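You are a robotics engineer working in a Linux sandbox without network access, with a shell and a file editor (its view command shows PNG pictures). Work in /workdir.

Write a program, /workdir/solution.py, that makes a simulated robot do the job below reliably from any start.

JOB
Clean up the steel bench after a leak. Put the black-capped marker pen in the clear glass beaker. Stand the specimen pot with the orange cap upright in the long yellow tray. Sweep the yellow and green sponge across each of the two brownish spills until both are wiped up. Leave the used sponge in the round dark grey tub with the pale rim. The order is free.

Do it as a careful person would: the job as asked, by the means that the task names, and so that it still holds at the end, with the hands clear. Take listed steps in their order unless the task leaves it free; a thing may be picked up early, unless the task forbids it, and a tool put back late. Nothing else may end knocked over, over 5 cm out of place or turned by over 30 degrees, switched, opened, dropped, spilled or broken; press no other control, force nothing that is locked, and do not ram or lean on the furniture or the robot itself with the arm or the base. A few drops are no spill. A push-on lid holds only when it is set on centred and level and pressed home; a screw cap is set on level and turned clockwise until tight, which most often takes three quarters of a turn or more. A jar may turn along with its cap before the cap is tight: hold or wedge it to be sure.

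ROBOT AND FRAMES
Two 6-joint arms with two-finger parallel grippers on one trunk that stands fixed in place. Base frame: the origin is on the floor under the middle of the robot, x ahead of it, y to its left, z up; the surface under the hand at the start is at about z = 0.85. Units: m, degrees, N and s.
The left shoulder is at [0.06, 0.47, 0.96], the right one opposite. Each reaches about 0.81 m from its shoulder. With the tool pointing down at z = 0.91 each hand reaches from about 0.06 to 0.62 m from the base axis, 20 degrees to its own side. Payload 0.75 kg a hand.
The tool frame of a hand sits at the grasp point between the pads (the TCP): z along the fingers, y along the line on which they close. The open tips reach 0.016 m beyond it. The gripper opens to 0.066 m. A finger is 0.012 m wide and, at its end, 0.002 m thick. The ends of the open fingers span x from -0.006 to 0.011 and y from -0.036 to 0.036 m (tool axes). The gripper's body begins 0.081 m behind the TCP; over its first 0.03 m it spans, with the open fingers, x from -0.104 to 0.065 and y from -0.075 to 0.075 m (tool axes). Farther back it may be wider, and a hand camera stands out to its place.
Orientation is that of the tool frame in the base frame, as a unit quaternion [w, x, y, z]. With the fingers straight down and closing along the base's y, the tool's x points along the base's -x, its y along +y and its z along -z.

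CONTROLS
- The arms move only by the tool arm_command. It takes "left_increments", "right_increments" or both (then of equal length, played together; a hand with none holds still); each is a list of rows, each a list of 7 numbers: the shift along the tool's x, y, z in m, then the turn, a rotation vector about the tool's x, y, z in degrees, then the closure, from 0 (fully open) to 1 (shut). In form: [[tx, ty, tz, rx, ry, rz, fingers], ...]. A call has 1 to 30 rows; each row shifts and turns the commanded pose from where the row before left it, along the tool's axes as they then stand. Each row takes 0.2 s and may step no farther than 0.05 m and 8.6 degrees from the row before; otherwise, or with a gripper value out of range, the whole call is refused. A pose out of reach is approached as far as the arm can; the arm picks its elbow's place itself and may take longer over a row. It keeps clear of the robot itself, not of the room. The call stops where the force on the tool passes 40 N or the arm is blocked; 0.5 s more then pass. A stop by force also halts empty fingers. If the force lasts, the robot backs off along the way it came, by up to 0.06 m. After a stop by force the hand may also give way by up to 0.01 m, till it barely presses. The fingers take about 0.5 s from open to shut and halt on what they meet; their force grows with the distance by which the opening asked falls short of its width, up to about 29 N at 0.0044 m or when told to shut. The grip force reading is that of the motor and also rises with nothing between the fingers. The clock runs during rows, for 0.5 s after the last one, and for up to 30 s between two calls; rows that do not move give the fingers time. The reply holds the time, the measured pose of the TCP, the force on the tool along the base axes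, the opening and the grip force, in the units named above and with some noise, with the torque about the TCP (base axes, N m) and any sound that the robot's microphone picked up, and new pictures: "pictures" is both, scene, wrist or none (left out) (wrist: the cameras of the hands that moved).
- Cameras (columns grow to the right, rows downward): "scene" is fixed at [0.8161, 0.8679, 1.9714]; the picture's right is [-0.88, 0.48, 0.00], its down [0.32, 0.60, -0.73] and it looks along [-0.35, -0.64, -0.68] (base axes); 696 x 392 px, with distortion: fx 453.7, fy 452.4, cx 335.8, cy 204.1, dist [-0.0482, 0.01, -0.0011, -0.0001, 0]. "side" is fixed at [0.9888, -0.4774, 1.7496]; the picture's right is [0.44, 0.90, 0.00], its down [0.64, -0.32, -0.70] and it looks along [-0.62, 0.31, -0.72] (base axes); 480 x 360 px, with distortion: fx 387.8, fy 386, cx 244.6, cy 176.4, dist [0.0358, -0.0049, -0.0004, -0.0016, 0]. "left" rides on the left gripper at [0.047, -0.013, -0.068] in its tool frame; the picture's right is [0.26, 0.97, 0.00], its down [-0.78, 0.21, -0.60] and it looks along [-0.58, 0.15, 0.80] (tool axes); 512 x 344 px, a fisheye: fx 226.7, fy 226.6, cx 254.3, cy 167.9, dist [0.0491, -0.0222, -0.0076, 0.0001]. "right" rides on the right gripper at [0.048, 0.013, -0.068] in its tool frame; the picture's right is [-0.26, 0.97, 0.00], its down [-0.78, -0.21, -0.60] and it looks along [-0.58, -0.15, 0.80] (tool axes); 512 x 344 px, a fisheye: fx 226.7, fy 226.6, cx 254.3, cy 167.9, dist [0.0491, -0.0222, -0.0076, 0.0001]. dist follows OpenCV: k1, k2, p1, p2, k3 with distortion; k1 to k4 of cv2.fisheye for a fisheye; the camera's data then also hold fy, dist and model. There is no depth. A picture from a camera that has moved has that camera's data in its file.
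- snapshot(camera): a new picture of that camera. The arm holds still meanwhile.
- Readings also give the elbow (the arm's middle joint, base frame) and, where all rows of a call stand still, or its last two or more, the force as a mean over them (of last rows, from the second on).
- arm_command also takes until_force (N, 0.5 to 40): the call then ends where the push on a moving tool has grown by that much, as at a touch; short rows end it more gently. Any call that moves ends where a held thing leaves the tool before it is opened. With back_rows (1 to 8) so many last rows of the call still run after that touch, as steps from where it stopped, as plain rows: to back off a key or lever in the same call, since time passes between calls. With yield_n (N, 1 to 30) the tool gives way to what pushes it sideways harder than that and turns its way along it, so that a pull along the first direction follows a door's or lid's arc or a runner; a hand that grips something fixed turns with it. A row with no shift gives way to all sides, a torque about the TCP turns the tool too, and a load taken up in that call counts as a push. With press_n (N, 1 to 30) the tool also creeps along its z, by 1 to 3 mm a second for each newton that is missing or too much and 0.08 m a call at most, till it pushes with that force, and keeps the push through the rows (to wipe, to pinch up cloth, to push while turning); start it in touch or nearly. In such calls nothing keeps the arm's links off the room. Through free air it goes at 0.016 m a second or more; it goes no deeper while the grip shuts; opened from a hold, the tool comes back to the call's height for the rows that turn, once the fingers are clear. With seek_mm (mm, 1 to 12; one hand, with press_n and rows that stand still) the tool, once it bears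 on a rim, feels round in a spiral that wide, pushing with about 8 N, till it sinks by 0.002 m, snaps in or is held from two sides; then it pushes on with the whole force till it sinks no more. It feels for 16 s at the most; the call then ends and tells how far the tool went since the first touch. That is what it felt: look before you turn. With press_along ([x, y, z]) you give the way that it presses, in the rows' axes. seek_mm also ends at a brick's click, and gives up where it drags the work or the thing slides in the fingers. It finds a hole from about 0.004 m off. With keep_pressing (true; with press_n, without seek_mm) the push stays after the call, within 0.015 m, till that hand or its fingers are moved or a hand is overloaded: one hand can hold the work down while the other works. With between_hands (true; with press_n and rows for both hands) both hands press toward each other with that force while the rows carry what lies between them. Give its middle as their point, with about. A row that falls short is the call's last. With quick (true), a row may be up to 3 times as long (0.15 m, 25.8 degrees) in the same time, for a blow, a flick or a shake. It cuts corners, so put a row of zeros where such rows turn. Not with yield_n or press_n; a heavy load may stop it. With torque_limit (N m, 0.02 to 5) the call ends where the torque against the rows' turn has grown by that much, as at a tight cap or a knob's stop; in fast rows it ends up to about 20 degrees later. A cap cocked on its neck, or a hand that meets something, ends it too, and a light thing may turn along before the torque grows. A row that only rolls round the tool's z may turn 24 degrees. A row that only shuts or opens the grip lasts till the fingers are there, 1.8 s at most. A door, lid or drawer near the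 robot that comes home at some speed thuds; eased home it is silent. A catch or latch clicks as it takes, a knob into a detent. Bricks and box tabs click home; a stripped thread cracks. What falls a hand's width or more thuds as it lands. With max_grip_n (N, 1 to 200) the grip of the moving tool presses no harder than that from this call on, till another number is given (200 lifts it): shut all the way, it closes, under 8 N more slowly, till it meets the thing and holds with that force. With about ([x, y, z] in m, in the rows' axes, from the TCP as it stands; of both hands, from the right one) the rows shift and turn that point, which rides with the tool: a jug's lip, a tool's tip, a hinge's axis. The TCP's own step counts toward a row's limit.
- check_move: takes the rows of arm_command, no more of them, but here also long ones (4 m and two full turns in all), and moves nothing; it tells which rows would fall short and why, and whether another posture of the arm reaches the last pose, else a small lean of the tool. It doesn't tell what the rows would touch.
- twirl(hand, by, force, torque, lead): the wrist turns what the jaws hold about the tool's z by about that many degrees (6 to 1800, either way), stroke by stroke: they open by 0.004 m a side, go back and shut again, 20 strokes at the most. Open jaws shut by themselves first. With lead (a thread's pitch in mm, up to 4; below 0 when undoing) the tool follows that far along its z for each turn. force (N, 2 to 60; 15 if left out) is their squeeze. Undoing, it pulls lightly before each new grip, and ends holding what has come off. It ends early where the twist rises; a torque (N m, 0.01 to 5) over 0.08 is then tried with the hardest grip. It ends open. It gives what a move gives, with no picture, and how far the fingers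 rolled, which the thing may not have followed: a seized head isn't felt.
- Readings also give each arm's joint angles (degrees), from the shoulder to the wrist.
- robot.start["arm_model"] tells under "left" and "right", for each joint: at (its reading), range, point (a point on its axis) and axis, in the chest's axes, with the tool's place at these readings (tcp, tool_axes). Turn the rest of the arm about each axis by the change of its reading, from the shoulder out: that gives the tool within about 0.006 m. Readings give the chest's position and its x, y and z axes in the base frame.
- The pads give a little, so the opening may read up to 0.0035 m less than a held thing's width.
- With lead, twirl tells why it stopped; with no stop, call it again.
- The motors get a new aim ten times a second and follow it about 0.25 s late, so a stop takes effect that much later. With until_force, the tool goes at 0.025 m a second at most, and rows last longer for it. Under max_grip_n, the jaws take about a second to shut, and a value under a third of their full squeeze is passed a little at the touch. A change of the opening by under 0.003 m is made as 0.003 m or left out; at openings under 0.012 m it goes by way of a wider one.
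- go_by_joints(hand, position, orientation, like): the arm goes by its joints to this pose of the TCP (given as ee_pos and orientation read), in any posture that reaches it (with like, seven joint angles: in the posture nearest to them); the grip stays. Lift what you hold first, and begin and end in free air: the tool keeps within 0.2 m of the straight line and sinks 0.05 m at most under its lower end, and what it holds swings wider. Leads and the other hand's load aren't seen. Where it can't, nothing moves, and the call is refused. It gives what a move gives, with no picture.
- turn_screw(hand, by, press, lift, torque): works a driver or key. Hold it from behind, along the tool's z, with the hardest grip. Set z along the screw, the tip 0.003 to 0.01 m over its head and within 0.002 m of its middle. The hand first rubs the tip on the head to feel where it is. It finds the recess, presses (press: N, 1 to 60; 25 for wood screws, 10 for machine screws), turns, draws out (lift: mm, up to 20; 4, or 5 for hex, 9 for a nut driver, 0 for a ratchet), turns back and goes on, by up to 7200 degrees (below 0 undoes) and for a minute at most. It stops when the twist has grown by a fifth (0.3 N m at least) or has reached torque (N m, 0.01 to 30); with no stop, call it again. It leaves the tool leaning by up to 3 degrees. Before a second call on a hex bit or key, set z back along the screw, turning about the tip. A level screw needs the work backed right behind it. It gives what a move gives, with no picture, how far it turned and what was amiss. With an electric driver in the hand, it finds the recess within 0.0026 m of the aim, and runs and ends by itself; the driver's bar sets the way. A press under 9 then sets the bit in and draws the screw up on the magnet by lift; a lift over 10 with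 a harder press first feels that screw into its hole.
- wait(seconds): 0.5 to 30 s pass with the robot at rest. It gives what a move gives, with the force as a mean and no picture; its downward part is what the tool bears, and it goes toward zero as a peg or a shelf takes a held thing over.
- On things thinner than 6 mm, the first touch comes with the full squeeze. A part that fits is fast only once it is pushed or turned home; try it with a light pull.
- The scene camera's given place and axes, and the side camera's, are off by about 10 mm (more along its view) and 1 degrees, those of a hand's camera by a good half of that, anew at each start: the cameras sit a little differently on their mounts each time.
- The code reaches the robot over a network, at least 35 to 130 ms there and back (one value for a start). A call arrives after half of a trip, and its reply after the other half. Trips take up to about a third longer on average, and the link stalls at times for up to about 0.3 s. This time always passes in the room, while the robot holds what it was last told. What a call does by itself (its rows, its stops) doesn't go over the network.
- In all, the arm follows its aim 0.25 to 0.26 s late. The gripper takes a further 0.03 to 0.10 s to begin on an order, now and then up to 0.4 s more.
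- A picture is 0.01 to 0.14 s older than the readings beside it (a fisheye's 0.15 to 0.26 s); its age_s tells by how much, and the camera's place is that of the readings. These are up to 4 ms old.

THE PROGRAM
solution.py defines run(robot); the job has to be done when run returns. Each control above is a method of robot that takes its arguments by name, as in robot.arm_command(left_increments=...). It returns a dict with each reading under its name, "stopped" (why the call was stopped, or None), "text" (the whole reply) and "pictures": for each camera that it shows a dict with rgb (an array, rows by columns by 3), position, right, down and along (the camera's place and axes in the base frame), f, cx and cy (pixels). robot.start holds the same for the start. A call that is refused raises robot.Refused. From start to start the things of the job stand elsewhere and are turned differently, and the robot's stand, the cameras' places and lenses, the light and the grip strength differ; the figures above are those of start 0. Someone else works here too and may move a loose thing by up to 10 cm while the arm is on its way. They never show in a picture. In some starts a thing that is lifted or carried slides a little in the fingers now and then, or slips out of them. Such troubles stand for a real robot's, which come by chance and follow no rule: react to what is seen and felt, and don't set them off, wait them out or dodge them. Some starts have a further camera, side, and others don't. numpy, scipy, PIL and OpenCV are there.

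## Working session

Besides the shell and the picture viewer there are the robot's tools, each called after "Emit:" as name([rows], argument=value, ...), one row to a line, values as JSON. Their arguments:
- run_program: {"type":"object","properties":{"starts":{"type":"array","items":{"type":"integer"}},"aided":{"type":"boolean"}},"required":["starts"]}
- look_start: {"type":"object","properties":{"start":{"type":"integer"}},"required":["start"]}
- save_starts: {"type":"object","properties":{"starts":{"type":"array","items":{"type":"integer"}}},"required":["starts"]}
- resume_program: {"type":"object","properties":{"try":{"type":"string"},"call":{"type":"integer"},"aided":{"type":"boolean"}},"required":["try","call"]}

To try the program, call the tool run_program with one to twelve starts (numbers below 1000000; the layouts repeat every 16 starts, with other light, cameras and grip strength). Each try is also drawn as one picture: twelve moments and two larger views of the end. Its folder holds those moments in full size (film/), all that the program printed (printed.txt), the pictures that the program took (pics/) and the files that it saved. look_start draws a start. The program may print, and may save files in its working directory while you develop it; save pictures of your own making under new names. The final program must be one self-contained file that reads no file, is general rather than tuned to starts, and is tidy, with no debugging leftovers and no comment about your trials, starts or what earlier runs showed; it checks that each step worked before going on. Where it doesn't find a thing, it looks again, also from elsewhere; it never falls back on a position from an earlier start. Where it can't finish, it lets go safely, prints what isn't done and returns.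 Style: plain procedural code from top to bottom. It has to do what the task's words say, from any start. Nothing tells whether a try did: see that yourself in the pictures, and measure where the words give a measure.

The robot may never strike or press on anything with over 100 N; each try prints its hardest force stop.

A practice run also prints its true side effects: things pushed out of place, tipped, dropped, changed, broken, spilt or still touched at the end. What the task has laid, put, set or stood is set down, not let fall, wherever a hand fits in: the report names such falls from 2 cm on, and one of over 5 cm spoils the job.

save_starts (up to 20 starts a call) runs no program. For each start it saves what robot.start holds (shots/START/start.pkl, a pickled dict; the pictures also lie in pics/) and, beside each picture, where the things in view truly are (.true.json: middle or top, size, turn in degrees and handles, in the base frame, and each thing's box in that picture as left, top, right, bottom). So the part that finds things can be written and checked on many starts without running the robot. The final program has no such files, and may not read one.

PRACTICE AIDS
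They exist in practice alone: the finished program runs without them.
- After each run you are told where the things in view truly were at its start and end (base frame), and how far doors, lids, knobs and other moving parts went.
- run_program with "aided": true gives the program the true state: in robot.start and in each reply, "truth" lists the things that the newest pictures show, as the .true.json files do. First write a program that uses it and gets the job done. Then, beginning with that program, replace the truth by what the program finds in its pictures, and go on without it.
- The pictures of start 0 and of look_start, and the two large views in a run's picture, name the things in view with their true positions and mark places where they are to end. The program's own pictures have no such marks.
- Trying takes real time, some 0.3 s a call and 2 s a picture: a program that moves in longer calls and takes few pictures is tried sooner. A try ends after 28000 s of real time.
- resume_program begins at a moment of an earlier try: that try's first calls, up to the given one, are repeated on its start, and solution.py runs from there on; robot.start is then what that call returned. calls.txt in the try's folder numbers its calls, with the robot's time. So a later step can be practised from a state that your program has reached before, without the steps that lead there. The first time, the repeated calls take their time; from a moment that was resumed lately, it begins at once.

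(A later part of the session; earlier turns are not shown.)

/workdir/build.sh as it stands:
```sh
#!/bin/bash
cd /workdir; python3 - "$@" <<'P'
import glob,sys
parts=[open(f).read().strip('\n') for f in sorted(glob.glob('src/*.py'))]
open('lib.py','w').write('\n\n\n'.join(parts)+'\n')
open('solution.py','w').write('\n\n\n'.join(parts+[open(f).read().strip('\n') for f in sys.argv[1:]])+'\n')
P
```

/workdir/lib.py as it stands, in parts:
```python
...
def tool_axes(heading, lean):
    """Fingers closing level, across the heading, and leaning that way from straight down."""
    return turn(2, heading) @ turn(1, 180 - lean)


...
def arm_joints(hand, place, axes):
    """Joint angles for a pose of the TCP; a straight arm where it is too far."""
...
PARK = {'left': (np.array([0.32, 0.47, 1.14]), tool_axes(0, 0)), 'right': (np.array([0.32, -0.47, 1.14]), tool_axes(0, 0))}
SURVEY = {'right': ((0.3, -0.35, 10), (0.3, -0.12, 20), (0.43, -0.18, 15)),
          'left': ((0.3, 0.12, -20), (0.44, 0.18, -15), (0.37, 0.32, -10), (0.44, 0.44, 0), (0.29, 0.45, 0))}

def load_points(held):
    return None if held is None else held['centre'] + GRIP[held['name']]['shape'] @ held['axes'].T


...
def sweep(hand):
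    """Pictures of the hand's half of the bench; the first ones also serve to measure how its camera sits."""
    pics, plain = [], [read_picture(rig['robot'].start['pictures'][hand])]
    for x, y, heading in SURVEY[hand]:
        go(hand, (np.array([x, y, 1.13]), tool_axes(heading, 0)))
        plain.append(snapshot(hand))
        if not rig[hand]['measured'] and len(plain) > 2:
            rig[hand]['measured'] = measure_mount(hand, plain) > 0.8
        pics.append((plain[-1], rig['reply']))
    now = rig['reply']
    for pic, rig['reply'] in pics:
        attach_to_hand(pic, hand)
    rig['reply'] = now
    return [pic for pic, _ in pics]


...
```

Emit:
run_program(starts=[0], aided=true)

```text
start 0: the program ran to its end; ended at 54 s after 39 calls; force stops 0; side effects: sponge was laid on the spill, not wiped over it; picture: runs/009_start0/film.png
truly, at the start (base frame, m): marker pen middle [0.412, 0.147, 0.859], turned 177.0 degrees; lab beaker middle [0.447, 0.298, 0.897], turned 23.0 degrees; specimen pot middle [0.305, -0.13, 0.884], turned 90.0 degrees; drip tray top [0.296, 0.364, 0.854], turned -81.0 degrees; sponge middle [0.322, 0.069, 0.866]; waste tub middle [0.393, -0.514, 0.92], turned -9.0 degrees; pot cap middle [0.305, -0.13, 0.915], turned 90.0 degrees; tube cap middle [0.567, 0.152, 0.948], turned -99.0 degrees; tube cap middle [0.567, 0.188, 0.948], turned -110.0 degrees; tube cap middle [0.603, 0.116, 0.948], turned -66.0 degrees; yellow drip tray middle [0.296, 0.366, 0.871], turned -81.0 degrees; sample tube middle [0.567, 0.152, 0.903], turned -99.0 degrees; tube cap middle [0.603, 0.188, 0.948], turned -77.0 degrees; sample tube middle [0.567, 0.188, 0.903], turned -110.0 degrees; tube cap middle [0.603,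 0.224, 0.948], turned -88.0 degrees; sample tube middle [0.603, 0.116, 0.903], turned -66.0 degrees
truly, at the end (base frame, m): marker pen middle [0.412, 0.147, 0.859], turned 177.0 degrees; lab beaker middle [0.447, 0.298, 0.897], turned 23.0 degrees; specimen pot middle [0.305, -0.13, 0.884], turned 90.0 degrees; drip tray top [0.296, 0.364, 0.854], turned -81.0 degrees; sponge middle [0.322, 0.069, 0.866]; waste tub middle [0.393, -0.514, 0.92], turned -9.0 degrees; yellow drip tray middle [0.296, 0.366, 0.871], turned -81.0 degrees; wire loop middle [0.582, -0.472, 0.96], turned 90.0 degrees; wire loop middle [0.582, -0.428, 0.96], turned 90.0 degrees; loop stand middle [0.575, -0.45, 0.872], turned -90.0 degrees; white tube rack middle [0.585, 0.36, 0.875], turned -90.0 degrees; incubator switch middle [0.65, -0.7, 1.111], turned to 0.0 degrees (shut 0.0, open 90.0); pot cap middle [0.305, -0.13, 0.915], turned 90.0 degrees; tube cap middle [0.603, 0.224, 0.948], turned -88.0 degrees; tube cap middle [0.567, 0.188, 0.948], turned -110.0 degrees; turntable disc middle [0.59, -0.29, 0.877], turned to 0.0 degrees (shut 0.0, open 360.0)
truly, parts that move: turntable disc turns from 0 (shut) to 360 (open) degrees: 0 at the start, 0 to 0 on the way, 0 at the end; incubator switch turns from 0 (shut) to 90 (open) degrees: 0 at the start, 0 to 0 on the way, 0 at the end
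Trying again: no clear way for the right hand
Trying again: no clear way for the right hand
Trying again: no clear way for the right hand
Trying again: no clear way for the right hand
Trying again: no clear way for the right hand
Trying again: no clear way for the right hand
Not done: look_round
```

```bash
cd /workdir; python3 - <<'P'
s=open('src/80_act.py').read()
a=s.index("SURVEY = "); b=s.index("def load_points")
s=s[:a]+'''SURVEY = {'right': ((0.3, -0.35, 10, 0), (0.3, -0.14, 20, 0), (0.38, -0.2, 15, 10)),    # x, y, heading, lean
          'left': ((0.3, 0.13, -20, 0), (0.39, 0.19, -15, 10), (0.37, 0.32, -10, 0), (0.44, 0.44, 0, 0), (0.29, 0.45, 0, 0))}


'''+s[b:]
s=s.replace("for x, y, heading in SURVEY[hand]:","for x, y, heading, lean in SURVEY[hand]:").replace("1.13]), tool_axes(heading, 0)))","1.13]), tool_axes(heading, lean)))")
open('src/80_act.py','w').write(s)
P
./build.sh debug.py; python3 - <<'P'
import lib as S, numpy as np
for h in S.HANDS:
    print(S.arm_joints(h,*S.PARK[h]).round())
    for x,y,hd,l in S.SURVEY[h]: print(h,S.arm_joints(h,np.array([x,y,1.13]),S.tool_axes(hd,l)).round())
P
```

```text
[  0. -17.  92.   0. 105.   0.]
left [-55.  14.  58.   0. 108. -35.]
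left [-42.  10.  64.   5.  97. -27.]
left [-26.  -1.  78.   0. 103. -16.]
left [ -5.   6.  69.   0. 105.  -5.]
left [ -5. -23.  99.   0. 103.  -5.]
[  0. -17.  92.   0. 105.   0.]
right [ 27. -16.  93.  -0. 102.  17.]
right [ 54.  12.  61.  -0. 107.  34.]
right [42.  7. 68. -5. 96. 27.]
```

Emit:
run_program(starts=[0], aided=true)

```text
start 0: the program ran to its end; ended at 137 s after 76 calls; force stops 0; side effects: reject/cap is still touched; sponge was laid on the spill, not wiped over it; picture: runs/010_start0/film.png
truly, at the start (base frame, m): marker pen middle [0.412, 0.147, 0.859], turned 177.0 degrees; lab beaker middle [0.447, 0.298, 0.897], turned 23.0 degrees; specimen pot middle [0.305, -0.13, 0.884], turned 90.0 degrees; drip tray top [0.296, 0.364, 0.854], turned -81.0 degrees; sponge middle [0.322, 0.069, 0.866]; waste tub middle [0.393, -0.514, 0.92], turned -9.0 degrees; pot cap middle [0.305, -0.13, 0.915], turned 90.0 degrees; tube cap middle [0.567, 0.152, 0.948], turned -99.0 degrees; tube cap middle [0.567, 0.188, 0.948], turned -110.0 degrees; tube cap middle [0.603, 0.116, 0.948], turned -66.0 degrees; yellow drip tray middle [0.296, 0.366, 0.871], turned -81.0 degrees; sample tube middle [0.567, 0.152, 0.903], turned -99.0 degrees; tube cap middle [0.603, 0.188, 0.948], turned -77.0 degrees; sample tube middle [0.567, 0.188, 0.903], turned -110.0 degrees; tube cap middle [0.603, 0.224, 0.948], turned -88.0 degrees; sample tube middle [0.603, 0.116, 0.903], turned -66.0 degrees
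truly, at the end (base frame, m): marker pen middle [0.412, 0.147, 0.859], turned 177.0 degrees; lab beaker middle [0.447, 0.298, 0.897], turned 23.0 degrees; specimen pot middle [0.304, 0.47, 1.114], turned 162.0 degrees; drip tray top [0.296, 0.364, 0.854], turned -81.0 degrees; sponge middle [0.322, 0.069, 0.866]; waste tub middle [0.393, -0.514, 0.92], turned -9.0 degrees; pot cap middle [0.321, 0.47, 1.139], turned 162.0 degrees; yellow drip tray middle [0.296, 0.366, 0.871], turned -81.0 degrees; wire loop middle [0.582, -0.472, 0.96], turned 90.0 degrees; wire loop middle [0.582, -0.428, 0.96], turned 90.0 degrees; loop stand middle [0.575, -0.45, 0.872], turned -90.0 degrees; pot cap middle [0.57, 0.63, 0.915], turned -85.0 degrees; white tube rack middle [0.585, 0.36, 0.875], turned -90.0 degrees; specimen pot middle [0.57, 0.63, 0.884], turned -85.0 degrees; incubator switch middle [0.65, -0.7, 1.111], turned to 0.0 degrees (shut 0.0, open 90.0); turntable disc middle [0.59, -0.29, 0.877], turned to 0.0 degrees (shut 0.0, open 360.0)
truly, parts that move: turntable disc turns from 0 (shut) to 360 (open) degrees: 0 at the start, 0 to 0 on the way, 0 at the end; incubator switch turns from 0 (shut) to 90 (open) degrees: 0 at the start, 0 to 0 on the way, 0 at the end
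Trying again: the tray is not where it was
Trying again: the tray is not where it was
Trying again: the tray is not where it was
Trying again: the tray is not where it was
Trying again: the tray is not where it was
Trying again: the tray is not where it was
Not done: stand_pot_in_tray
```

```bash
cd /workdir; ls; wc -l src/*.py debug.py; cat runs/010_start0/log.txt | head -80
```

```text
build.sh
collect.py
debug.py
dump.py
ev.py
ev2.py
exp.py
expbase.py
fing.pkl
fing.py
geo.py
kin.py
lib.py
mont.py
mt.py
pics
runs
shots
solution.py
src
start0
t1.py
t2.py
t3.py
t4.py
truepose.py
v
   26 src/10_head.py
   90 src/20_geometry.py
  109 src/30_motion.py
   96 src/40_plan.py
  191 src/50_camera.py
  230 src/60_find.py
   80 src/70_track.py
   33 src/75_spill.py
  324 src/80_act.py
  240 src/90_job.py
   47 debug.py
 1466 total
   0.0 STEP look_round
   0.0 go right [0.3, -0.35, 1.13] hl [10.0, 0.0]
   0.0 go left [0.32, 0.47, 1.14] hl [0.0, 0.0]
   7.8   pic 0 right
   7.8 go right [0.3, -0.14, 1.13] hl [20.0, 0.0]
  11.2   pic 1 right
  11.2 go right [0.38, -0.2, 1.13] hl [15.0, 10.0]
  13.9   pic 2 right
  13.9 go left [0.3, 0.13, 1.13] hl [-20.0, 0.0]
  13.9 go right [0.32, -0.47, 1.14] hl [0.0, 0.0]
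  22.0   pic 3 left
  22.0 go left [0.39, 0.19, 1.13] hl [-15.0, 10.0]
  24.9   pic 4 left
  24.9 go left [0.37, 0.32, 1.13] hl [-10.0, 0.0]
  27.8   pic 5 left
  27.8 go left [0.44, 0.44, 1.13] hl [0.0, 0.0]
  30.9   pic 6 left
  30.9 go left [0.29, 0.45, 1.13] hl [0.0, 0.0]
  34.1   pic 7 left
  35.4   pic 8 scene
  36.7   pic 9 side
  36.7 agree rack [0.5835, 0.16, 0.9] yaw 90 sup 0.00 view 0.00 0.6s
  36.7 agree tub [0.3952, -0.5188, 0.99] yaw 0 sup 0.00 view 0.00 1.2s
  36.7 agree tray [0.3005, 0.3541, 0.886] yaw 98 sup 0.00 view 0.00 0.6s
  36.7 agree beaker [0.4526, 0.2936, 0.945] yaw 0 sup 0.00 view 0.00 2.3s
  36.7 agree pot [0.3066, -0.137, 0.9145] yaw 0 sup 0.00 view 0.00 3.5s
  36.7 agree sponge [0.3197, 0.0634, 0.882] yaw 92 sup 0.00 view 0.00 0.6s
  36.7 agree pen [0.4129, 0.1381, 0.859] yaw 176 sup 0.00 view 0.00 12.5s
  36.7 spills [([0.4264, -0.2214], 5060), ([0.3968, -0.0545], 4292)]
  36.7 END look_round True cpu 24
  36.7 STEP stand_pot_in_tray
  36.7 PICK left pot [0.3066, -0.137, 0.9145] yaw 0 sup 0.00 view 0.00 1.5
  60.5   fingers left (0.066,) 0.066 0.0
  60.5 go left [0.2919, -0.0821, 0.9992] hl [-75.0, 35.0]
  66.9   chose {'turn': 285, 'lean': 35, 'shift': 0.0, 'cost': 1.3333333333333333} cost 1.5
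  68.0   pic 10 left
  68.0   update pot [0.3019, -0.1378, 0.9235] yaw 0 sup 0.97 view 1.00 tcp [0.2892, -0.084, 0.9939] hl [-75.0, 35.0]
  74.8   pic 11 left
  74.8   update pot [0.3013, -0.1379, 0.9223] yaw 0 sup 1.00 view 1.00 tcp [0.2956, -0.1143, 0.9615] hl [-75.0, 35.0]
  82.0   fingers left (0.0, 18) 0.0405 17.1
  84.4   pic 12 left
  84.4   load [-0.0013, -0.0, 0.0008] [-0.8222, -0.0, 0.5692] w 0.0405 17.6
  84.4 go left [0.3057, 0.3188, 1.0077] hl [98.0, 35.0]
  96.9   chose {'shift': 0.0, 'turn': 0} cost 0.0
  98.0   pic 13 left
  98.0   load [-0.0013, -0.0, 0.0008] [-0.8222, -0.0, 0.5692] w 0.0405 16.9
  98.0   update tray None tcp [0.3059, 0.3177, 1.0081] hl [98.0, 35.0]
  98.0 TROUBLE <run_path>.Trouble: the tray is not where it was
 101.4 go left [0.3057, 0.3188, 1.0077] hl [98.0, 35.0]
 102.9   chose {'shift': 0.0, 'turn': 0} cost 0.0
 104.0   pic 14 left
 104.0   load [-0.0013, -0.0, 0.0008] [-0.8222, -0.0, 0.5692] w 0.0405 17.0
 104.0   update tray None tcp [0.3048, 0.3185, 1.0077] hl [98.0, 35.0]
 104.0 TROUBLE <run_path>.Trouble: the tray is not where it was
 107.4 go left [0.3057, 0.3188, 1.0077] hl [98.0, 35.0]
 109.0   chose {'shift': 0.0, 'turn': 0} cost 0.0
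 110.0   pic 15 left
 110.0   load [-0.0013, -0.0, 0.0008] [-0.8222, -0.0, 0.5692] w 0.0405 16.7
 110.0   update tray None tcp [0.3034, 0.3199, 1.0092] hl [98.0, 35.0]
 110.0 TROUBLE <run_path>.Trouble: the tray is not where it was
 113.4 go left [0.3057, 0.3188, 1.0077] hl [98.0, 35.0]
 115.1   chose {'shift': 0.0, 'turn': 0} cost 0.0
 116.2   pic 16 left
 116.2   load [-0.0013, -0.0, 0.0008] [-0.8222, -0.0, 0.5692] w 0.0405 17.0
 116.2   update tray None tcp [0.3051, 0.3192, 1.0069] hl [98.0, 35.0]
 116.2 TROUBLE <run_path>.Trouble: the tray is not where it was
 119.6 go left [0.3057, 0.3188, 1.0077] hl [98.0, 35.0]
 121.1   chose {'shift': 0.0, 'turn': 0} cost 0.0
 122.3   pic 17 left
 122.3   load [-0.0013, -0.0, 0.0008] [-0.8222, -0.0, 0.5692] w 0.0405 17.1
 122.3   update tray None tcp [0.3046, 0.3187, 1.0084] hl [98.0, 35.0]
 122.3 TROUBLE <run_path>.Trouble: the tray is not where it was
 125.5 go left [0.3057, 0.3188, 1.0077] hl [98.0, 35.0]
 127.0   chose {'shift': 0.0, 'turn': 0} cost 0.0
 128.1   pic 18 left
 128.1   load [-0.0013, -0.0, 0.0008] [-0.8222, -0.0, 0.5692] w 0.0405 17.0
 128.1   update tray None tcp [0.3036, 0.3187, 1.01] hl [98.0, 34.0]
 128.1 TROUBLE <run_path>.Trouble: the tray is not where it was
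 131.6 END stand_pot_in_tray False cpu 15
 131.6 go left [0.32, 0.47, 1.14] hl [0.0, 0.0]
```

```bash
cd /workdir; cat src/10_head.py src/20_geometry.py src/30_motion.py
```

```text
"""Clean up the bench: pen into the beaker, pot into the tray, wipe the spills, sponge into the tub."""
import cv2
import numpy as np
from scipy.optimize import least_squares
from scipy.spatial.transform import Rotation

BENCH = 0.85
UP = np.array([0.0, 0.0, 1.0])
HANDS = ('left', 'right')

# The arms. Joints: waist, shoulder, elbow, forearm roll, wrist pitch, wrist roll.
SHOULDER = {'left': np.array([0.06, 0.47, 0.96]), 'right': np.array([0.06, -0.47, 0.96])}
UPPER_ARM, FOREARM, WRIST_TO_TCP, ELBOW_OFFSET = 0.3059, 0.300, 0.1997, 11.31
JOINT_LOW = np.array([-110.0, -70.0, 40.0, -170.0, 14.0, -168.0])
JOINT_HIGH = np.array([110.0, 66.0, 150.0, 170.0, 126.0, 168.0])
OPEN = 0.066
TIP = 0.016

rig = {}     # the robot, its last reply and what is known about each arm
world = {}   # the things, as last seen




class Trouble(Exception):
    """A step didn't go as it should."""
# ---------------------------------------------------------------- geometry

def turn(axis, degrees):
    """Rotation matrix about the x, y or z axis (0, 1 or 2)."""
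    c, s = np.cos(np.radians(degrees)), np.sin(np.radians(degrees))
    i, j = (axis + 1) % 3, (axis + 2) % 3
    m = np.eye(3)
    m[i, i], m[i, j], m[j, i], m[j, j] = c, -s, s, c
    return m


def wrap(degrees, period=360):
    return (degrees + period / 2) % period - period / 2


def bearing(vector):
    return np.degrees(np.arctan2(vector[1], vector[0]))


def along(degrees):
    """Level unit vector with this bearing."""
    return turn(2, degrees)[:, 0]


def tool_axes(heading, lean):
    """Fingers closing level, across the heading, and leaning that way from straight down."""
    return turn(2, heading) @ turn(1, 180 - lean)


def heading_and_lean(axes):
    heading = bearing(axes[:, 1]) - 90
    return wrap(heading), np.degrees(np.arctan2(axes[:, 2] @ along(heading), -axes[2, 2]))


def arm_pose(hand, q):
    """Place and axes of the TCP at these joint angles, then the elbow's and the wrist's places."""
    axes = turn(2, q[0]) @ turn(1, q[1])
    elbow = SHOULDER[hand] + UPPER_ARM * (axes @ turn(1, ELBOW_OFFSET))[:, 2]
    axes = axes @ turn(1, q[2])
    wrist = elbow + FOREARM * axes[:, 2]
    axes = axes @ turn(2, q[3]) @ turn(1, q[4]) @ turn(2, q[5])
    return wrist + WRIST_TO_TCP * axes[:, 2], axes, elbow, wrist


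def arm_joints(hand, place, axes):
    """Joint angles for a pose of the TCP; a straight arm where it is too far."""
    d = place - WRIST_TO_TCP * axes[:, 2] - SHOULDER[hand]
    cosine = np.clip((d @ d - UPPER_ARM ** 2 - FOREARM ** 2) / (2 * UPPER_ARM * FOREARM), -1, 1)
    bend = np.arccos(cosine)
    rise = np.arctan2(np.hypot(d[0], d[1]), d[2]) - np.arctan2(FOREARM * np.sin(bend), UPPER_ARM + FOREARM * cosine)
    q = [bearing(d), np.degrees(rise) - ELBOW_OFFSET, np.degrees(bend) + ELBOW_OFFSET]
    w = (turn(2, q[0]) @ turn(1, q[1] + q[2])).T @ axes
    return np.array(q + [bearing(w[:, 2]), np.degrees(np.arccos(np.clip(w[2, 2], -1, 1))), bearing([-w[2, 0], w[2, 1]])])


def joint_room(q):
    """Degrees left to the nearest end of the range that is used."""
    return min((q - JOINT_LOW).min(), (JOINT_HIGH - q).min())


def straight(start, end):
    """Poses on the straight way from one pose to another, without the first."""
    twist = Rotation.from_matrix(start[1].T @ end[1]).as_rotvec()
    count = int(max(np.linalg.norm(end[0] - start[0]) / 0.02, np.degrees(np.linalg.norm(twist)) / 5)) + 1
    return [(start[0] + t * (end[0] - start[0]), start[1] @ Rotation.from_rotvec(t * twist).as_matrix())
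            for t in np.linspace(0, 1, count + 1)[1:]]


def to_polar(hand, pose):
    """A pose as reach, bearing, height, heading from that bearing, and lean."""
    d = pose[0] - SHOULDER[hand]
    heading, lean = heading_and_lean(pose[1])
    return np.array([np.hypot(d[0], d[1]), bearing(d), pose[0][2], wrap(heading - bearing(d)), lean])


def from_polar(hand, polar):
    place = SHOULDER[hand] + polar[0] * along(polar[1])
    place[2] = polar[2]
    return place, tool_axes(polar[1] + polar[3], polar[4])


def swing(hand, corners):
    """Poses on the way round the shoulder through these polar corners, without the first."""
    poses = []
    for a, b in zip(corners, corners[1:]):
        d = b - a
        count = int(max(np.hypot(d[0], d[2]) / 0.025, abs(d[1]) * max(a[0], b[0]) / 1.5,
                        np.hypot(d[1] + d[3], d[4]) / 6)) + 1
        poses += [from_polar(hand, a + t * d) for t in np.linspace(0, 1, count + 1)[1:]]
    return poses
# ---------------------------------------------------------------- moving the arms

def tcp(hand):
    w, x, y, z = rig['reply'][hand + '_orientation']
    return np.array(rig['reply'][hand + '_ee_pos']), Rotation.from_quat([x, y, z, w]).as_matrix()


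def opening(hand):
    return rig['reply'][hand + '_gripper_width']


def lag_range(hand, q):
    """How far each joint's command leads it (degrees) when it turns backward and forward against its friction."""
    place, _, _, wrist = arm_pose(hand, q)
    reach = np.linalg.norm(((place + wrist) / 2 - SHOULDER[hand])[:2])
    return np.array([-0.15, -4.5 * reach, -0.8, -0.2, -0.7, -0.1]), np.array([0.15, 0.3, 0.1, 0.2, -0.3, 0.1])


def follow(hand, poses, pressing=False):
    """Run through the poses with the joints' friction allowed for. Returns why the arm stopped early, or None.

    What the arm falls short by is made up in the next move, unless it is pressing on something.
    """
    arm = rig[hand]
    while poses:
        q, lag, rows = arm_joints(hand, *tcp(hand)), arm['lag'], []
        sent = arm_pose(hand, q + lag)[:2]
        while poses and len(rows) <= 22:
            goal, poses = arm_joints(hand, *poses[0]), poses[1:]
            q, lag = goal, np.clip(lag + 10 * (goal - q), *lag_range(hand, goal))
            place, axes = arm_pose(hand, q + lag)[:2]
            shift = place - sent[0]
            twist = Rotation.from_matrix(sent[1].T @ axes).as_rotvec()
            parts = int(max(np.linalg.norm(shift) / 0.045, np.degrees(np.linalg.norm(twist)) / 8)) + 1
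            for k in range(parts):
                now = sent[1] @ Rotation.from_rotvec(twist * k / parts).as_matrix()
                rows.append([*(now.T @ shift / parts).tolist(), *np.degrees(twist / parts).tolist(), arm['closure']])
            sent = place, axes
        stopped = command(hand, rows)
        if stopped:
            return stopped
        reached = arm_joints(hand, *tcp(hand))
        arm['lag'] = q + lag - reached if pressing else np.clip(q + lag - reached, *lag_range(hand, reached))
    return None


def command(hand, rows, **options):
    rig['reply'] = rig['robot'].arm_command(**{hand + '_increments': rows}, pictures='none', **options)
    if rig['reply']['stopped']:
        rig[hand]['lag'] = np.clip(0.0, *lag_range(hand, arm_joints(hand, *tcp(hand))))
    return rig['reply']['stopped']


def grips(hand):
    """Whether the fingers still feel what the hand took."""
    low, high = GRIP[rig[hand]['held']['name']]['reads']
    return low < opening(hand) < high and rig['reply'][hand + '_grasp_force'] > 2.5


def move(hand, poses, pressing=False):
    """Follow the poses to their end. A stop for a load that turns out to be still in the fingers is passed over."""
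    for _ in range(4):
        stopped = follow(hand, poses, pressing)
        if rig[hand]['held'] and not grips(hand):
            raise Trouble('the %s slipped out of the fingers' % rig[hand]['held']['name'])
        if not stopped:
            return
        if 'left the tool' not in stopped:
            break
        place, axes = tcp(hand)
        poses = poses[np.argmin([np.linalg.norm(p - place) + 0.1 * np.linalg.norm(a - axes) for p, a in poses]):]
    raise Trouble(stopped)


def move_through(hand, corners):
    poses = [tcp(hand)]
    for corner in corners:
        poses += straight(poses[-1], corner)
    move(hand, poses[1:])


def reach(hand, pose, within=0.002):
    """Go straight to a pose and correct until the reading is that near to it."""
    for _ in range(4):
        move_through(hand, [pose])
        if np.linalg.norm(tcp(hand)[0] - pose[0]) < within:
            return


def shifted(pose, up=0.0, back=0.0):
    return pose[0] + up * UP - back * pose[1][:, 2], pose[1]


def lower(hand, pose):
    """Sink toward a pose in short steps. Tells whether something bore the hand on the way."""
    start = tcp(hand)[0]
    for goal in np.linspace(start, pose[0], int(np.linalg.norm(pose[0] - start) / 0.003) + 2)[1:]:
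        move(hand, [(goal, pose[1])], pressing=True)
        if tcp(hand)[0][2] - goal[2] > 0.0035:
            return True
    return False


def set_fingers(hand, width, force=200):
    """Open or shut the fingers to a width, pressing no harder than the force."""
    closure = rig[hand]['closure'] = float(1 - width / OPEN)
    for _ in range(3):
        if not command(hand, [[0.0] * 6 + [closure]] * 3, max_grip_n=force):
            return
```

```bash
cd /workdir; cat src/40_plan.py src/50_camera.py
```

```text
# ---------------------------------------------------------------- planning round the things on the bench

def grid(xs, ys, zs):
    return np.array([[x, y, z] for x in xs for y in ys for z in zs], float)


def finger_points(width, side):
    """Corners of one finger in tool axes: a wedge that thickens and widens toward the hand."""
    sections = ((TIP, -0.0023, 0.0075, 0.001, 0.003), (-0.004, -0.0093, 0.0117, 0.003, 0.011),
                (-0.026, -0.017, 0.0165, 0.005, 0.02), (-0.04, -0.022, 0.029, 0.006, 0.026),
                (-0.065, -0.031, 0.029, 0.008, 0.034))
    points = np.vstack([grid([x0, x1], [inner, outer], [z]) for z, x0, x1, inner, outer in sections])
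    points[:, 1] = side * (points[:, 1] + width / 2)
    return points


BODY_POINTS = np.vstack([
    grid([-0.028, 0.0, 0.028], np.linspace(-0.075, 0.075, 7), [-0.081, -0.111]),    # rail
    grid([-0.104, -0.08, -0.055], [-0.023, 0.0, 0.023], [-0.081, -0.125]),          # bracket
    grid([0.035, 0.063], [-0.026, 0.0, 0.026], [-0.064, -0.1]),                     # camera
    grid([-0.035, 0.035], [-0.035, 0.0, 0.035], [-0.14, -0.17, -0.2, -0.23])])      # wrist


def block(centre, top, radius=0.0, half=(0.0, 0.0), yaw=0.0):
    """An upright obstacle whose footprint is a rectangle grown by a radius."""
    return {'centre': np.array(centre[:2], float), 'top': top, 'radius': radius, 'half': np.array(half), 'yaw': yaw}


def footprint_gap(points, obstacle):
    d = np.abs((points[..., :2] - obstacle['centre']) @ turn(2, obstacle['yaw'])[:2, :2]) - obstacle['half']
    return np.linalg.norm(np.maximum(d, 0), axis=-1) + np.minimum(d.max(-1), 0) - obstacle['radius']


def clearance(hand, poses, obstacles, width=OPEN, load=None):
    """Least distance of the hand, its forearm and its load from the obstacles; negative if a pose is out of reach."""
    shape = np.vstack([finger_points(width, -1), finger_points(width, 1), BODY_POINTS] + ([] if load is None else [load]))
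    points, low, before = [], [], None
    for place, axes in poses:
        q = arm_joints(hand, place, axes)
        if joint_room(q) < 0 or (before is not None and np.abs(q - before).max() > 40):
            return -1.0
        before = q
        _, _, elbow, wrist = arm_pose(hand, q)
        forearm = wrist + np.linspace(0, 1, 8)[:, None] * (elbow - wrist) - 0.045 * UP
        points += [place + shape @ axes.T, forearm]
        low += [place + BODY_POINTS @ axes.T, forearm]
    points = np.vstack(points)
    least = np.vstack(low)[:, 2].min() - BENCH
    for obstacle in obstacles + [block(SHOULDER[h], 1.0, 0.075) for h in HANDS]:
        side, above = footprint_gap(points, obstacle), points[:, 2] - obstacle['top']
        least = min(least, (np.hypot(np.maximum(side, 0), np.maximum(above, 0))
                            + np.minimum(np.maximum(side, above), 0)).min())
    return least


def within_reach(hand, polar):
    """The polar pose, drawn in or pushed out until the arm holds it with ease."""
    for change in sorted(np.arange(-0.3, 0.2, 0.02), key=abs):
        trial = polar + [change, 0, 0, 0, 0]
        if trial[0] > 0.15 and joint_room(arm_joints(hand, *from_polar(hand, trial))) > 5:
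            return trial
    return polar


def route(hand, start, goal, blocks, width=OPEN, load=None):
    """The lowest way between two poses that keeps well clear, else the clearest one, and its clearance."""
    a, b = to_polar(hand, start), to_polar(hand, goal)
    blocks = blocks + [block([0, 0], BENCH - 0.01, 2.0)]
    wanted = max(min([0.035] + [clearance(hand, [p], blocks, width, load) - 0.002 for p in (start, goal)]), 0.01)
    options = [[a, b]]
    for height in (0.94, 0.98, 1.02, 1.06, 1.1, 1.14):
        over = [within_reach(hand, np.array([p[0], p[1], max(p[2], height), p[3], p[4]])) for p in (a, b)]
        options.append([a, *over, b])
        for distance in (0.42, 0.32):
            inner = [within_reach(hand, np.array([distance, *p[1:]])) for p in over]
            upright = [within_reach(hand, np.array([distance, *p[1:4], 0.0])) for p in over]
            options += [[a, over[0], *inner, over[1], b], [a, over[0], *upright, over[1], b]]
    best = [], -1.0
    for corners in options:
        poses = swing(hand, corners)
        room = clearance(hand, poses[1:] or poses, blocks, width, load)
        if room >= wanted:
            return poses, room
        if room > best[1]:
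            best = poses, room
    return best


def strain(hand, poses, blocks, width=OPEN, load=None):
    """What it costs to work at these poses: for little room, a joint near its end and a nearly straight arm."""
    joints = np.array([arm_joints(hand, *pose) for pose in poses])
    spare = joint_room(joints)
    room = clearance(hand, poses, blocks, width, load) if spare > 2 else -1.0
    if room < 0.004:
        return np.inf
    return (max(0.036 - room, 0) / 0.01) ** 2 + (max(14 - spare, 0) / 7) ** 2 + (max(62 - joints[:, 2].min(), 0) / 10) ** 2
# ---------------------------------------------------------------- cameras

def unit(v):
    return v / np.linalg.norm(v, axis=-1, keepdims=True)


def project(pic, points):
    c = (points - pic['at']) @ pic['axes']
    off = np.hypot(c[..., 0], c[..., 1]) + 1e-9
    radius = np.interp(np.arctan2(off, c[..., 2]), pic['angles'], pic['radii'], right=9.0)
    return c[..., :2] * (radius / off)[..., None] * pic['focal'] + pic['middle']


def sample(image, pixels, outside=0):
    pixels = pixels.astype(np.float32)
    return cv2.remap(image, pixels[..., 0], pixels[..., 1], cv2.INTER_LINEAR, borderValue=outside)


def silhouette(points, eye):
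    """The corners of a convex body's outline, in order, as seen from the eye."""
    d = unit(points - eye)
    z = unit(d.mean(0))
    x = unit(np.cross(z, [0.31, 0.83, 0.46]))
    flat = np.column_stack([d @ x, d @ np.cross(z, x)]) / np.maximum(d @ z, 0.02)[:, None]
    return points[cv2.convexHull(flat.astype(np.float32), returnPoints=False).ravel()]


def covered(pic, points, margin=2):
    """The pixels that a convex body covers."""
    corners = (silhouette(points, pic['at']) - pic['at']) @ pic['axes']
    planes = np.cross(corners, np.roll(corners, -1, 0)).astype(np.float32)
    inside = (pic['rays'] @ planes.T > 0).all(-1)
    return cv2.dilate(inside.astype(np.uint8), np.ones((2 * margin + 1,) * 2, np.uint8)) > 0


def read_picture(raw):
    """A camera's geometry, with its picture white-balanced."""
    u, _, v = np.linalg.svd(np.column_stack([raw['right'], raw['down'], raw['along']]))
    k = raw.get('dist', np.zeros(5))
    fisheye = raw.get('model') == 'fisheye'
    angles = np.linspace(0, 1.3 if fisheye else 1.05, 500)
    t = angles if fisheye else np.tan(angles)
    radii = t * np.polyval([k[3], k[2], k[1], k[0], 1] if fisheye else [k[4], k[1], k[0], 1], t * t)
    focal, middle = np.array([raw['f'], raw.get('fy', raw['f'])]), np.array([raw['cx'], raw['cy']])
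    rgb = np.asarray(raw['rgb'], np.float32)
    flat = (np.stack(np.meshgrid(np.arange(rgb.shape[1]), np.arange(rgb.shape[0])), -1) - middle) / focal
    off = np.linalg.norm(flat, axis=-1) + 1e-9
    angle = np.interp(off, radii, angles)
    rays = np.dstack([flat * (np.sin(angle) / off)[..., None], np.cos(angle)]).astype(np.float32)
    high, low = rgb.max(-1), rgb.min(-1)
    grey = (high > 90) & (high < 240) & (low > 0.8 * high)
    if grey.sum() > 500:
        cast = np.median(rgb[grey] / rgb[grey].mean(-1, keepdims=True), 0)
        rgb = np.minimum(rgb / cast, 255 / cast.max())
    return {'at': np.array(raw['position'], float), 'axes': u @ v, 'angles': angles, 'radii': radii, 'focal': focal,
            'middle': middle, 'rays': rays, 'rgb': cv2.GaussianBlur(rgb, (0, 0), 0.7),
            'hidden': (off > 1.11) & fisheye, 'hand': None}


def attach_to_hand(pic, hand):
    """Correct a hand camera's place by its measured mount, and mask the fingers and what they hold."""
    place, axes = tcp(hand)
    shift, twist = rig[hand]['mount']
    pic.update(hand=hand, at=pic['at'] + axes @ shift, axes=axes @ twist @ axes.T @ pic['axes'])
    for side in (-1, 1):
        points = place + finger_points(opening(hand), side) @ axes.T
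        pic['hidden'] = pic['hidden'] | covered(pic, points[:12]) | covered(pic, points[8:], 4)
    pic['fingers'] = pic['hidden']
    if rig[hand]['held']:
        pic['hidden'] = pic['hidden'] | covered(pic, place + load_points(rig[hand]['held']) @ axes.T, 4)
    rig[hand]['view'] = dict(pic, at=(pic['at'] - place) @ axes, axes=axes.T @ pic['axes'])
    return pic


def share_in_view(hand, pose, points):
    """The share of the points that the hand's camera would see from a pose, past its fingers and its load."""
    view = rig[hand]['view']
    return (sample(np.float32(view['hidden']), project(view, (points - pose[0]) @ pose[1])[None], 1) == 0).mean()


def snapshot(camera):
    rig['reply'] = rig['robot'].wait(seconds=0.5)
    return read_picture(rig['robot'].snapshot(camera=camera)['pictures'][camera])


def look(camera):
    pic = snapshot(camera)
    return attach_to_hand(pic, camera) if camera in HANDS else pic


# ---------------------------------------------------------------- fitting outlines

def outline_of(*bodies, count=80):
    """For convex bodies: a function that gives points and tangents along their outline from an eye."""
    def outline(eye):
        points, tangents = [], []
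        for body in bodies:
            corners = silhouette(body, eye)
            sides = np.roll(corners, -1, 0) - corners
            rays = unit(corners - eye)
            ends = np.r_[0, np.cumsum(np.linalg.norm(np.roll(rays, -1, 0) - rays, axis=1) + 1e-9)]
            n = count // len(bodies)
            at = np.interp((np.arange(n) + 0.5) / n * ends[-1], ends, np.arange(len(ends)))
            i = at.astype(int)
            points.append(corners[i] + (at - i)[:, None] * sides[i])
            tangents.append(unit(sides[i]))
        return np.vstack(points), np.vstack(tangents)
    return outline


def fit_outline(pic, score, outline, centre, axes, spread, reaches=(12, 7, 4, 2), contrast=0.25, line=False):
    """Move a body until its outline lies where the score drops (or, with line, peaks).

    The spread tells how far it is expected to shift (m) and to turn (degrees) about each base axis. Returns its
    pose, the share of the outline that is in view, and the share of that which the picture bears out.
    """
    hidden = pic['hidden'].astype(np.float32)
    spread = np.r_[spread[:3], np.radians(spread[3:])]
    change = np.zeros(6)

    def placed(x, points):
        return centre + x[:3] + points @ (Rotation.from_rotvec(x[3:]).as_matrix() @ axes).T

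    for span in reaches:
        now = Rotation.from_rotvec(change[3:]).as_matrix() @ axes
        points, tangents = outline((pic['at'] - centre - change[:3]) @ now)
        pixels = project(pic, placed(change, points))
        ahead = project(pic, placed(change, points + 1e-4 * tangents)) - pixels
        normals = unit(ahead[:, ::-1] * [1, -1] + 1e-12)
        steps = np.arange(-span - 2, span + 2.1, 0.5)
        track = pixels[:, None] + steps[:, None] * normals[:, None]
        profile, blocked = sample(score, track), sample(hidden, track, 1) > 0
        if line:
            edge = profile[:, 4:-4]
        else:
            edge = (profile[:, :-8] + profile[:, 2:-6] - profile[:, 6:-2] - profile[:, 8:]) / 2
        blocked = blocked[:, :-8] | blocked[:, 4:-4] | blocked[:, 8:]
        edge = np.where(blocked, 0, edge)
        best = (edge * (1 - 0.3 * (steps[4:-4] / span) ** 2)).argmax(1)
        in_view = ~blocked[:, 2 * span]
        found = edge[np.arange(len(best)), best] > contrast
        if not line:
            colours = sample(pic['rgb'], track)
            slope = np.linalg.norm(colours[:, 2:-6] - colours[:, 6:-2], axis=-1)
            best = (slope * (np.abs(np.arange(slope.shape[1]) - best[:, None]) <= 2)).argmax(1)
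        edges = pixels + steps[4:-4][best, None] * normals
        if found.sum() < 6:
            return {'centre': centre, 'axes': axes, 'in_view': in_view.mean(), 'support': 0.0}

        def misses(x):
            return ((project(pic, placed(x, points)) - edges) * normals).sum(1)

        def residuals(x):
            miss = misses(x)[found]
            soft = max(0.7, span / 3)
            return np.r_[np.sign(miss) * np.sqrt(np.log1p((miss / soft) ** 2)), x / spread]

        change = least_squares(residuals, change, x_scale=spread, method='lm', max_nfev=70).x
    good = found & in_view & (np.abs(misses(change)) < 1.5)
    return {'centre': centre + change[:3], 'axes': Rotation.from_rotvec(change[3:]).as_matrix() @ axes,
            'in_view': in_view.mean(), 'support': good.sum() / max(in_view.sum(), 1)}


def fingertip_outline(width):
    """Points and tangents along the edges by which the hand's camera sees the two fingertips."""
    points, tangents = [], []
    for side in (-1, 1):
        corners = np.array([[0.0145, 0.0181, -0.0218], [0.0065, 0.003, TIP], [0.0065, 0.001, TIP],
                            [-0.0033, 0.001, TIP], [-0.0269, 0.0072, -0.0518]]) + [0.001, width / 2, 0]
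        corners[:, 1] *= side
        for i, shares in ((0, np.linspace(0, 0.93, 16)), (2, np.linspace(0.15, 0.85, 8)), (3, np.linspace(0.05, 1, 20))):
            edge = corners[i + 1] - corners[i]
            points += [corners[i] + t * edge for t in shares]
            tangents += [unit(-side * edge)] * len(shares)
    return np.array(points), np.array(tangents)


def measure_mount(hand, pics):
    """Find from the open fingers how the hand's camera really sits. The last picture is of the present pose."""
    place, axes = tcp(hand)
    pic = dict(pics[-1], at=(pics[-1]['at'] - place) @ axes, axes=axes.T @ pics[-1]['axes'])
    brightest = np.max([p['rgb'].max(-1) for p in pics], 0)
    dark = np.clip((140 - brightest) / 60, 0, 1)
    points, tangents = fingertip_outline(opening(hand))
    fits = [fit_outline(pic, dark, lambda eye: (points - pic['at'], tangents), pic['at'] + [dx, 0, dz], np.eye(3),
                        [0.01, 0.01, 0.015, 0.5, 0.5, 0.5], (30, 20, 12, 6, 3, 2))
            for dx in (-0.005, 0.005) for dz in (-0.008, 0.008)]
    fit = max(fits, key=lambda f: f['support'])
    if fit['support'] > 0.6:
        rig[hand]['mount'] = (pic['at'] - fit['centre']) @ fit['axes'], fit['axes'].T
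    return fit['support']
```

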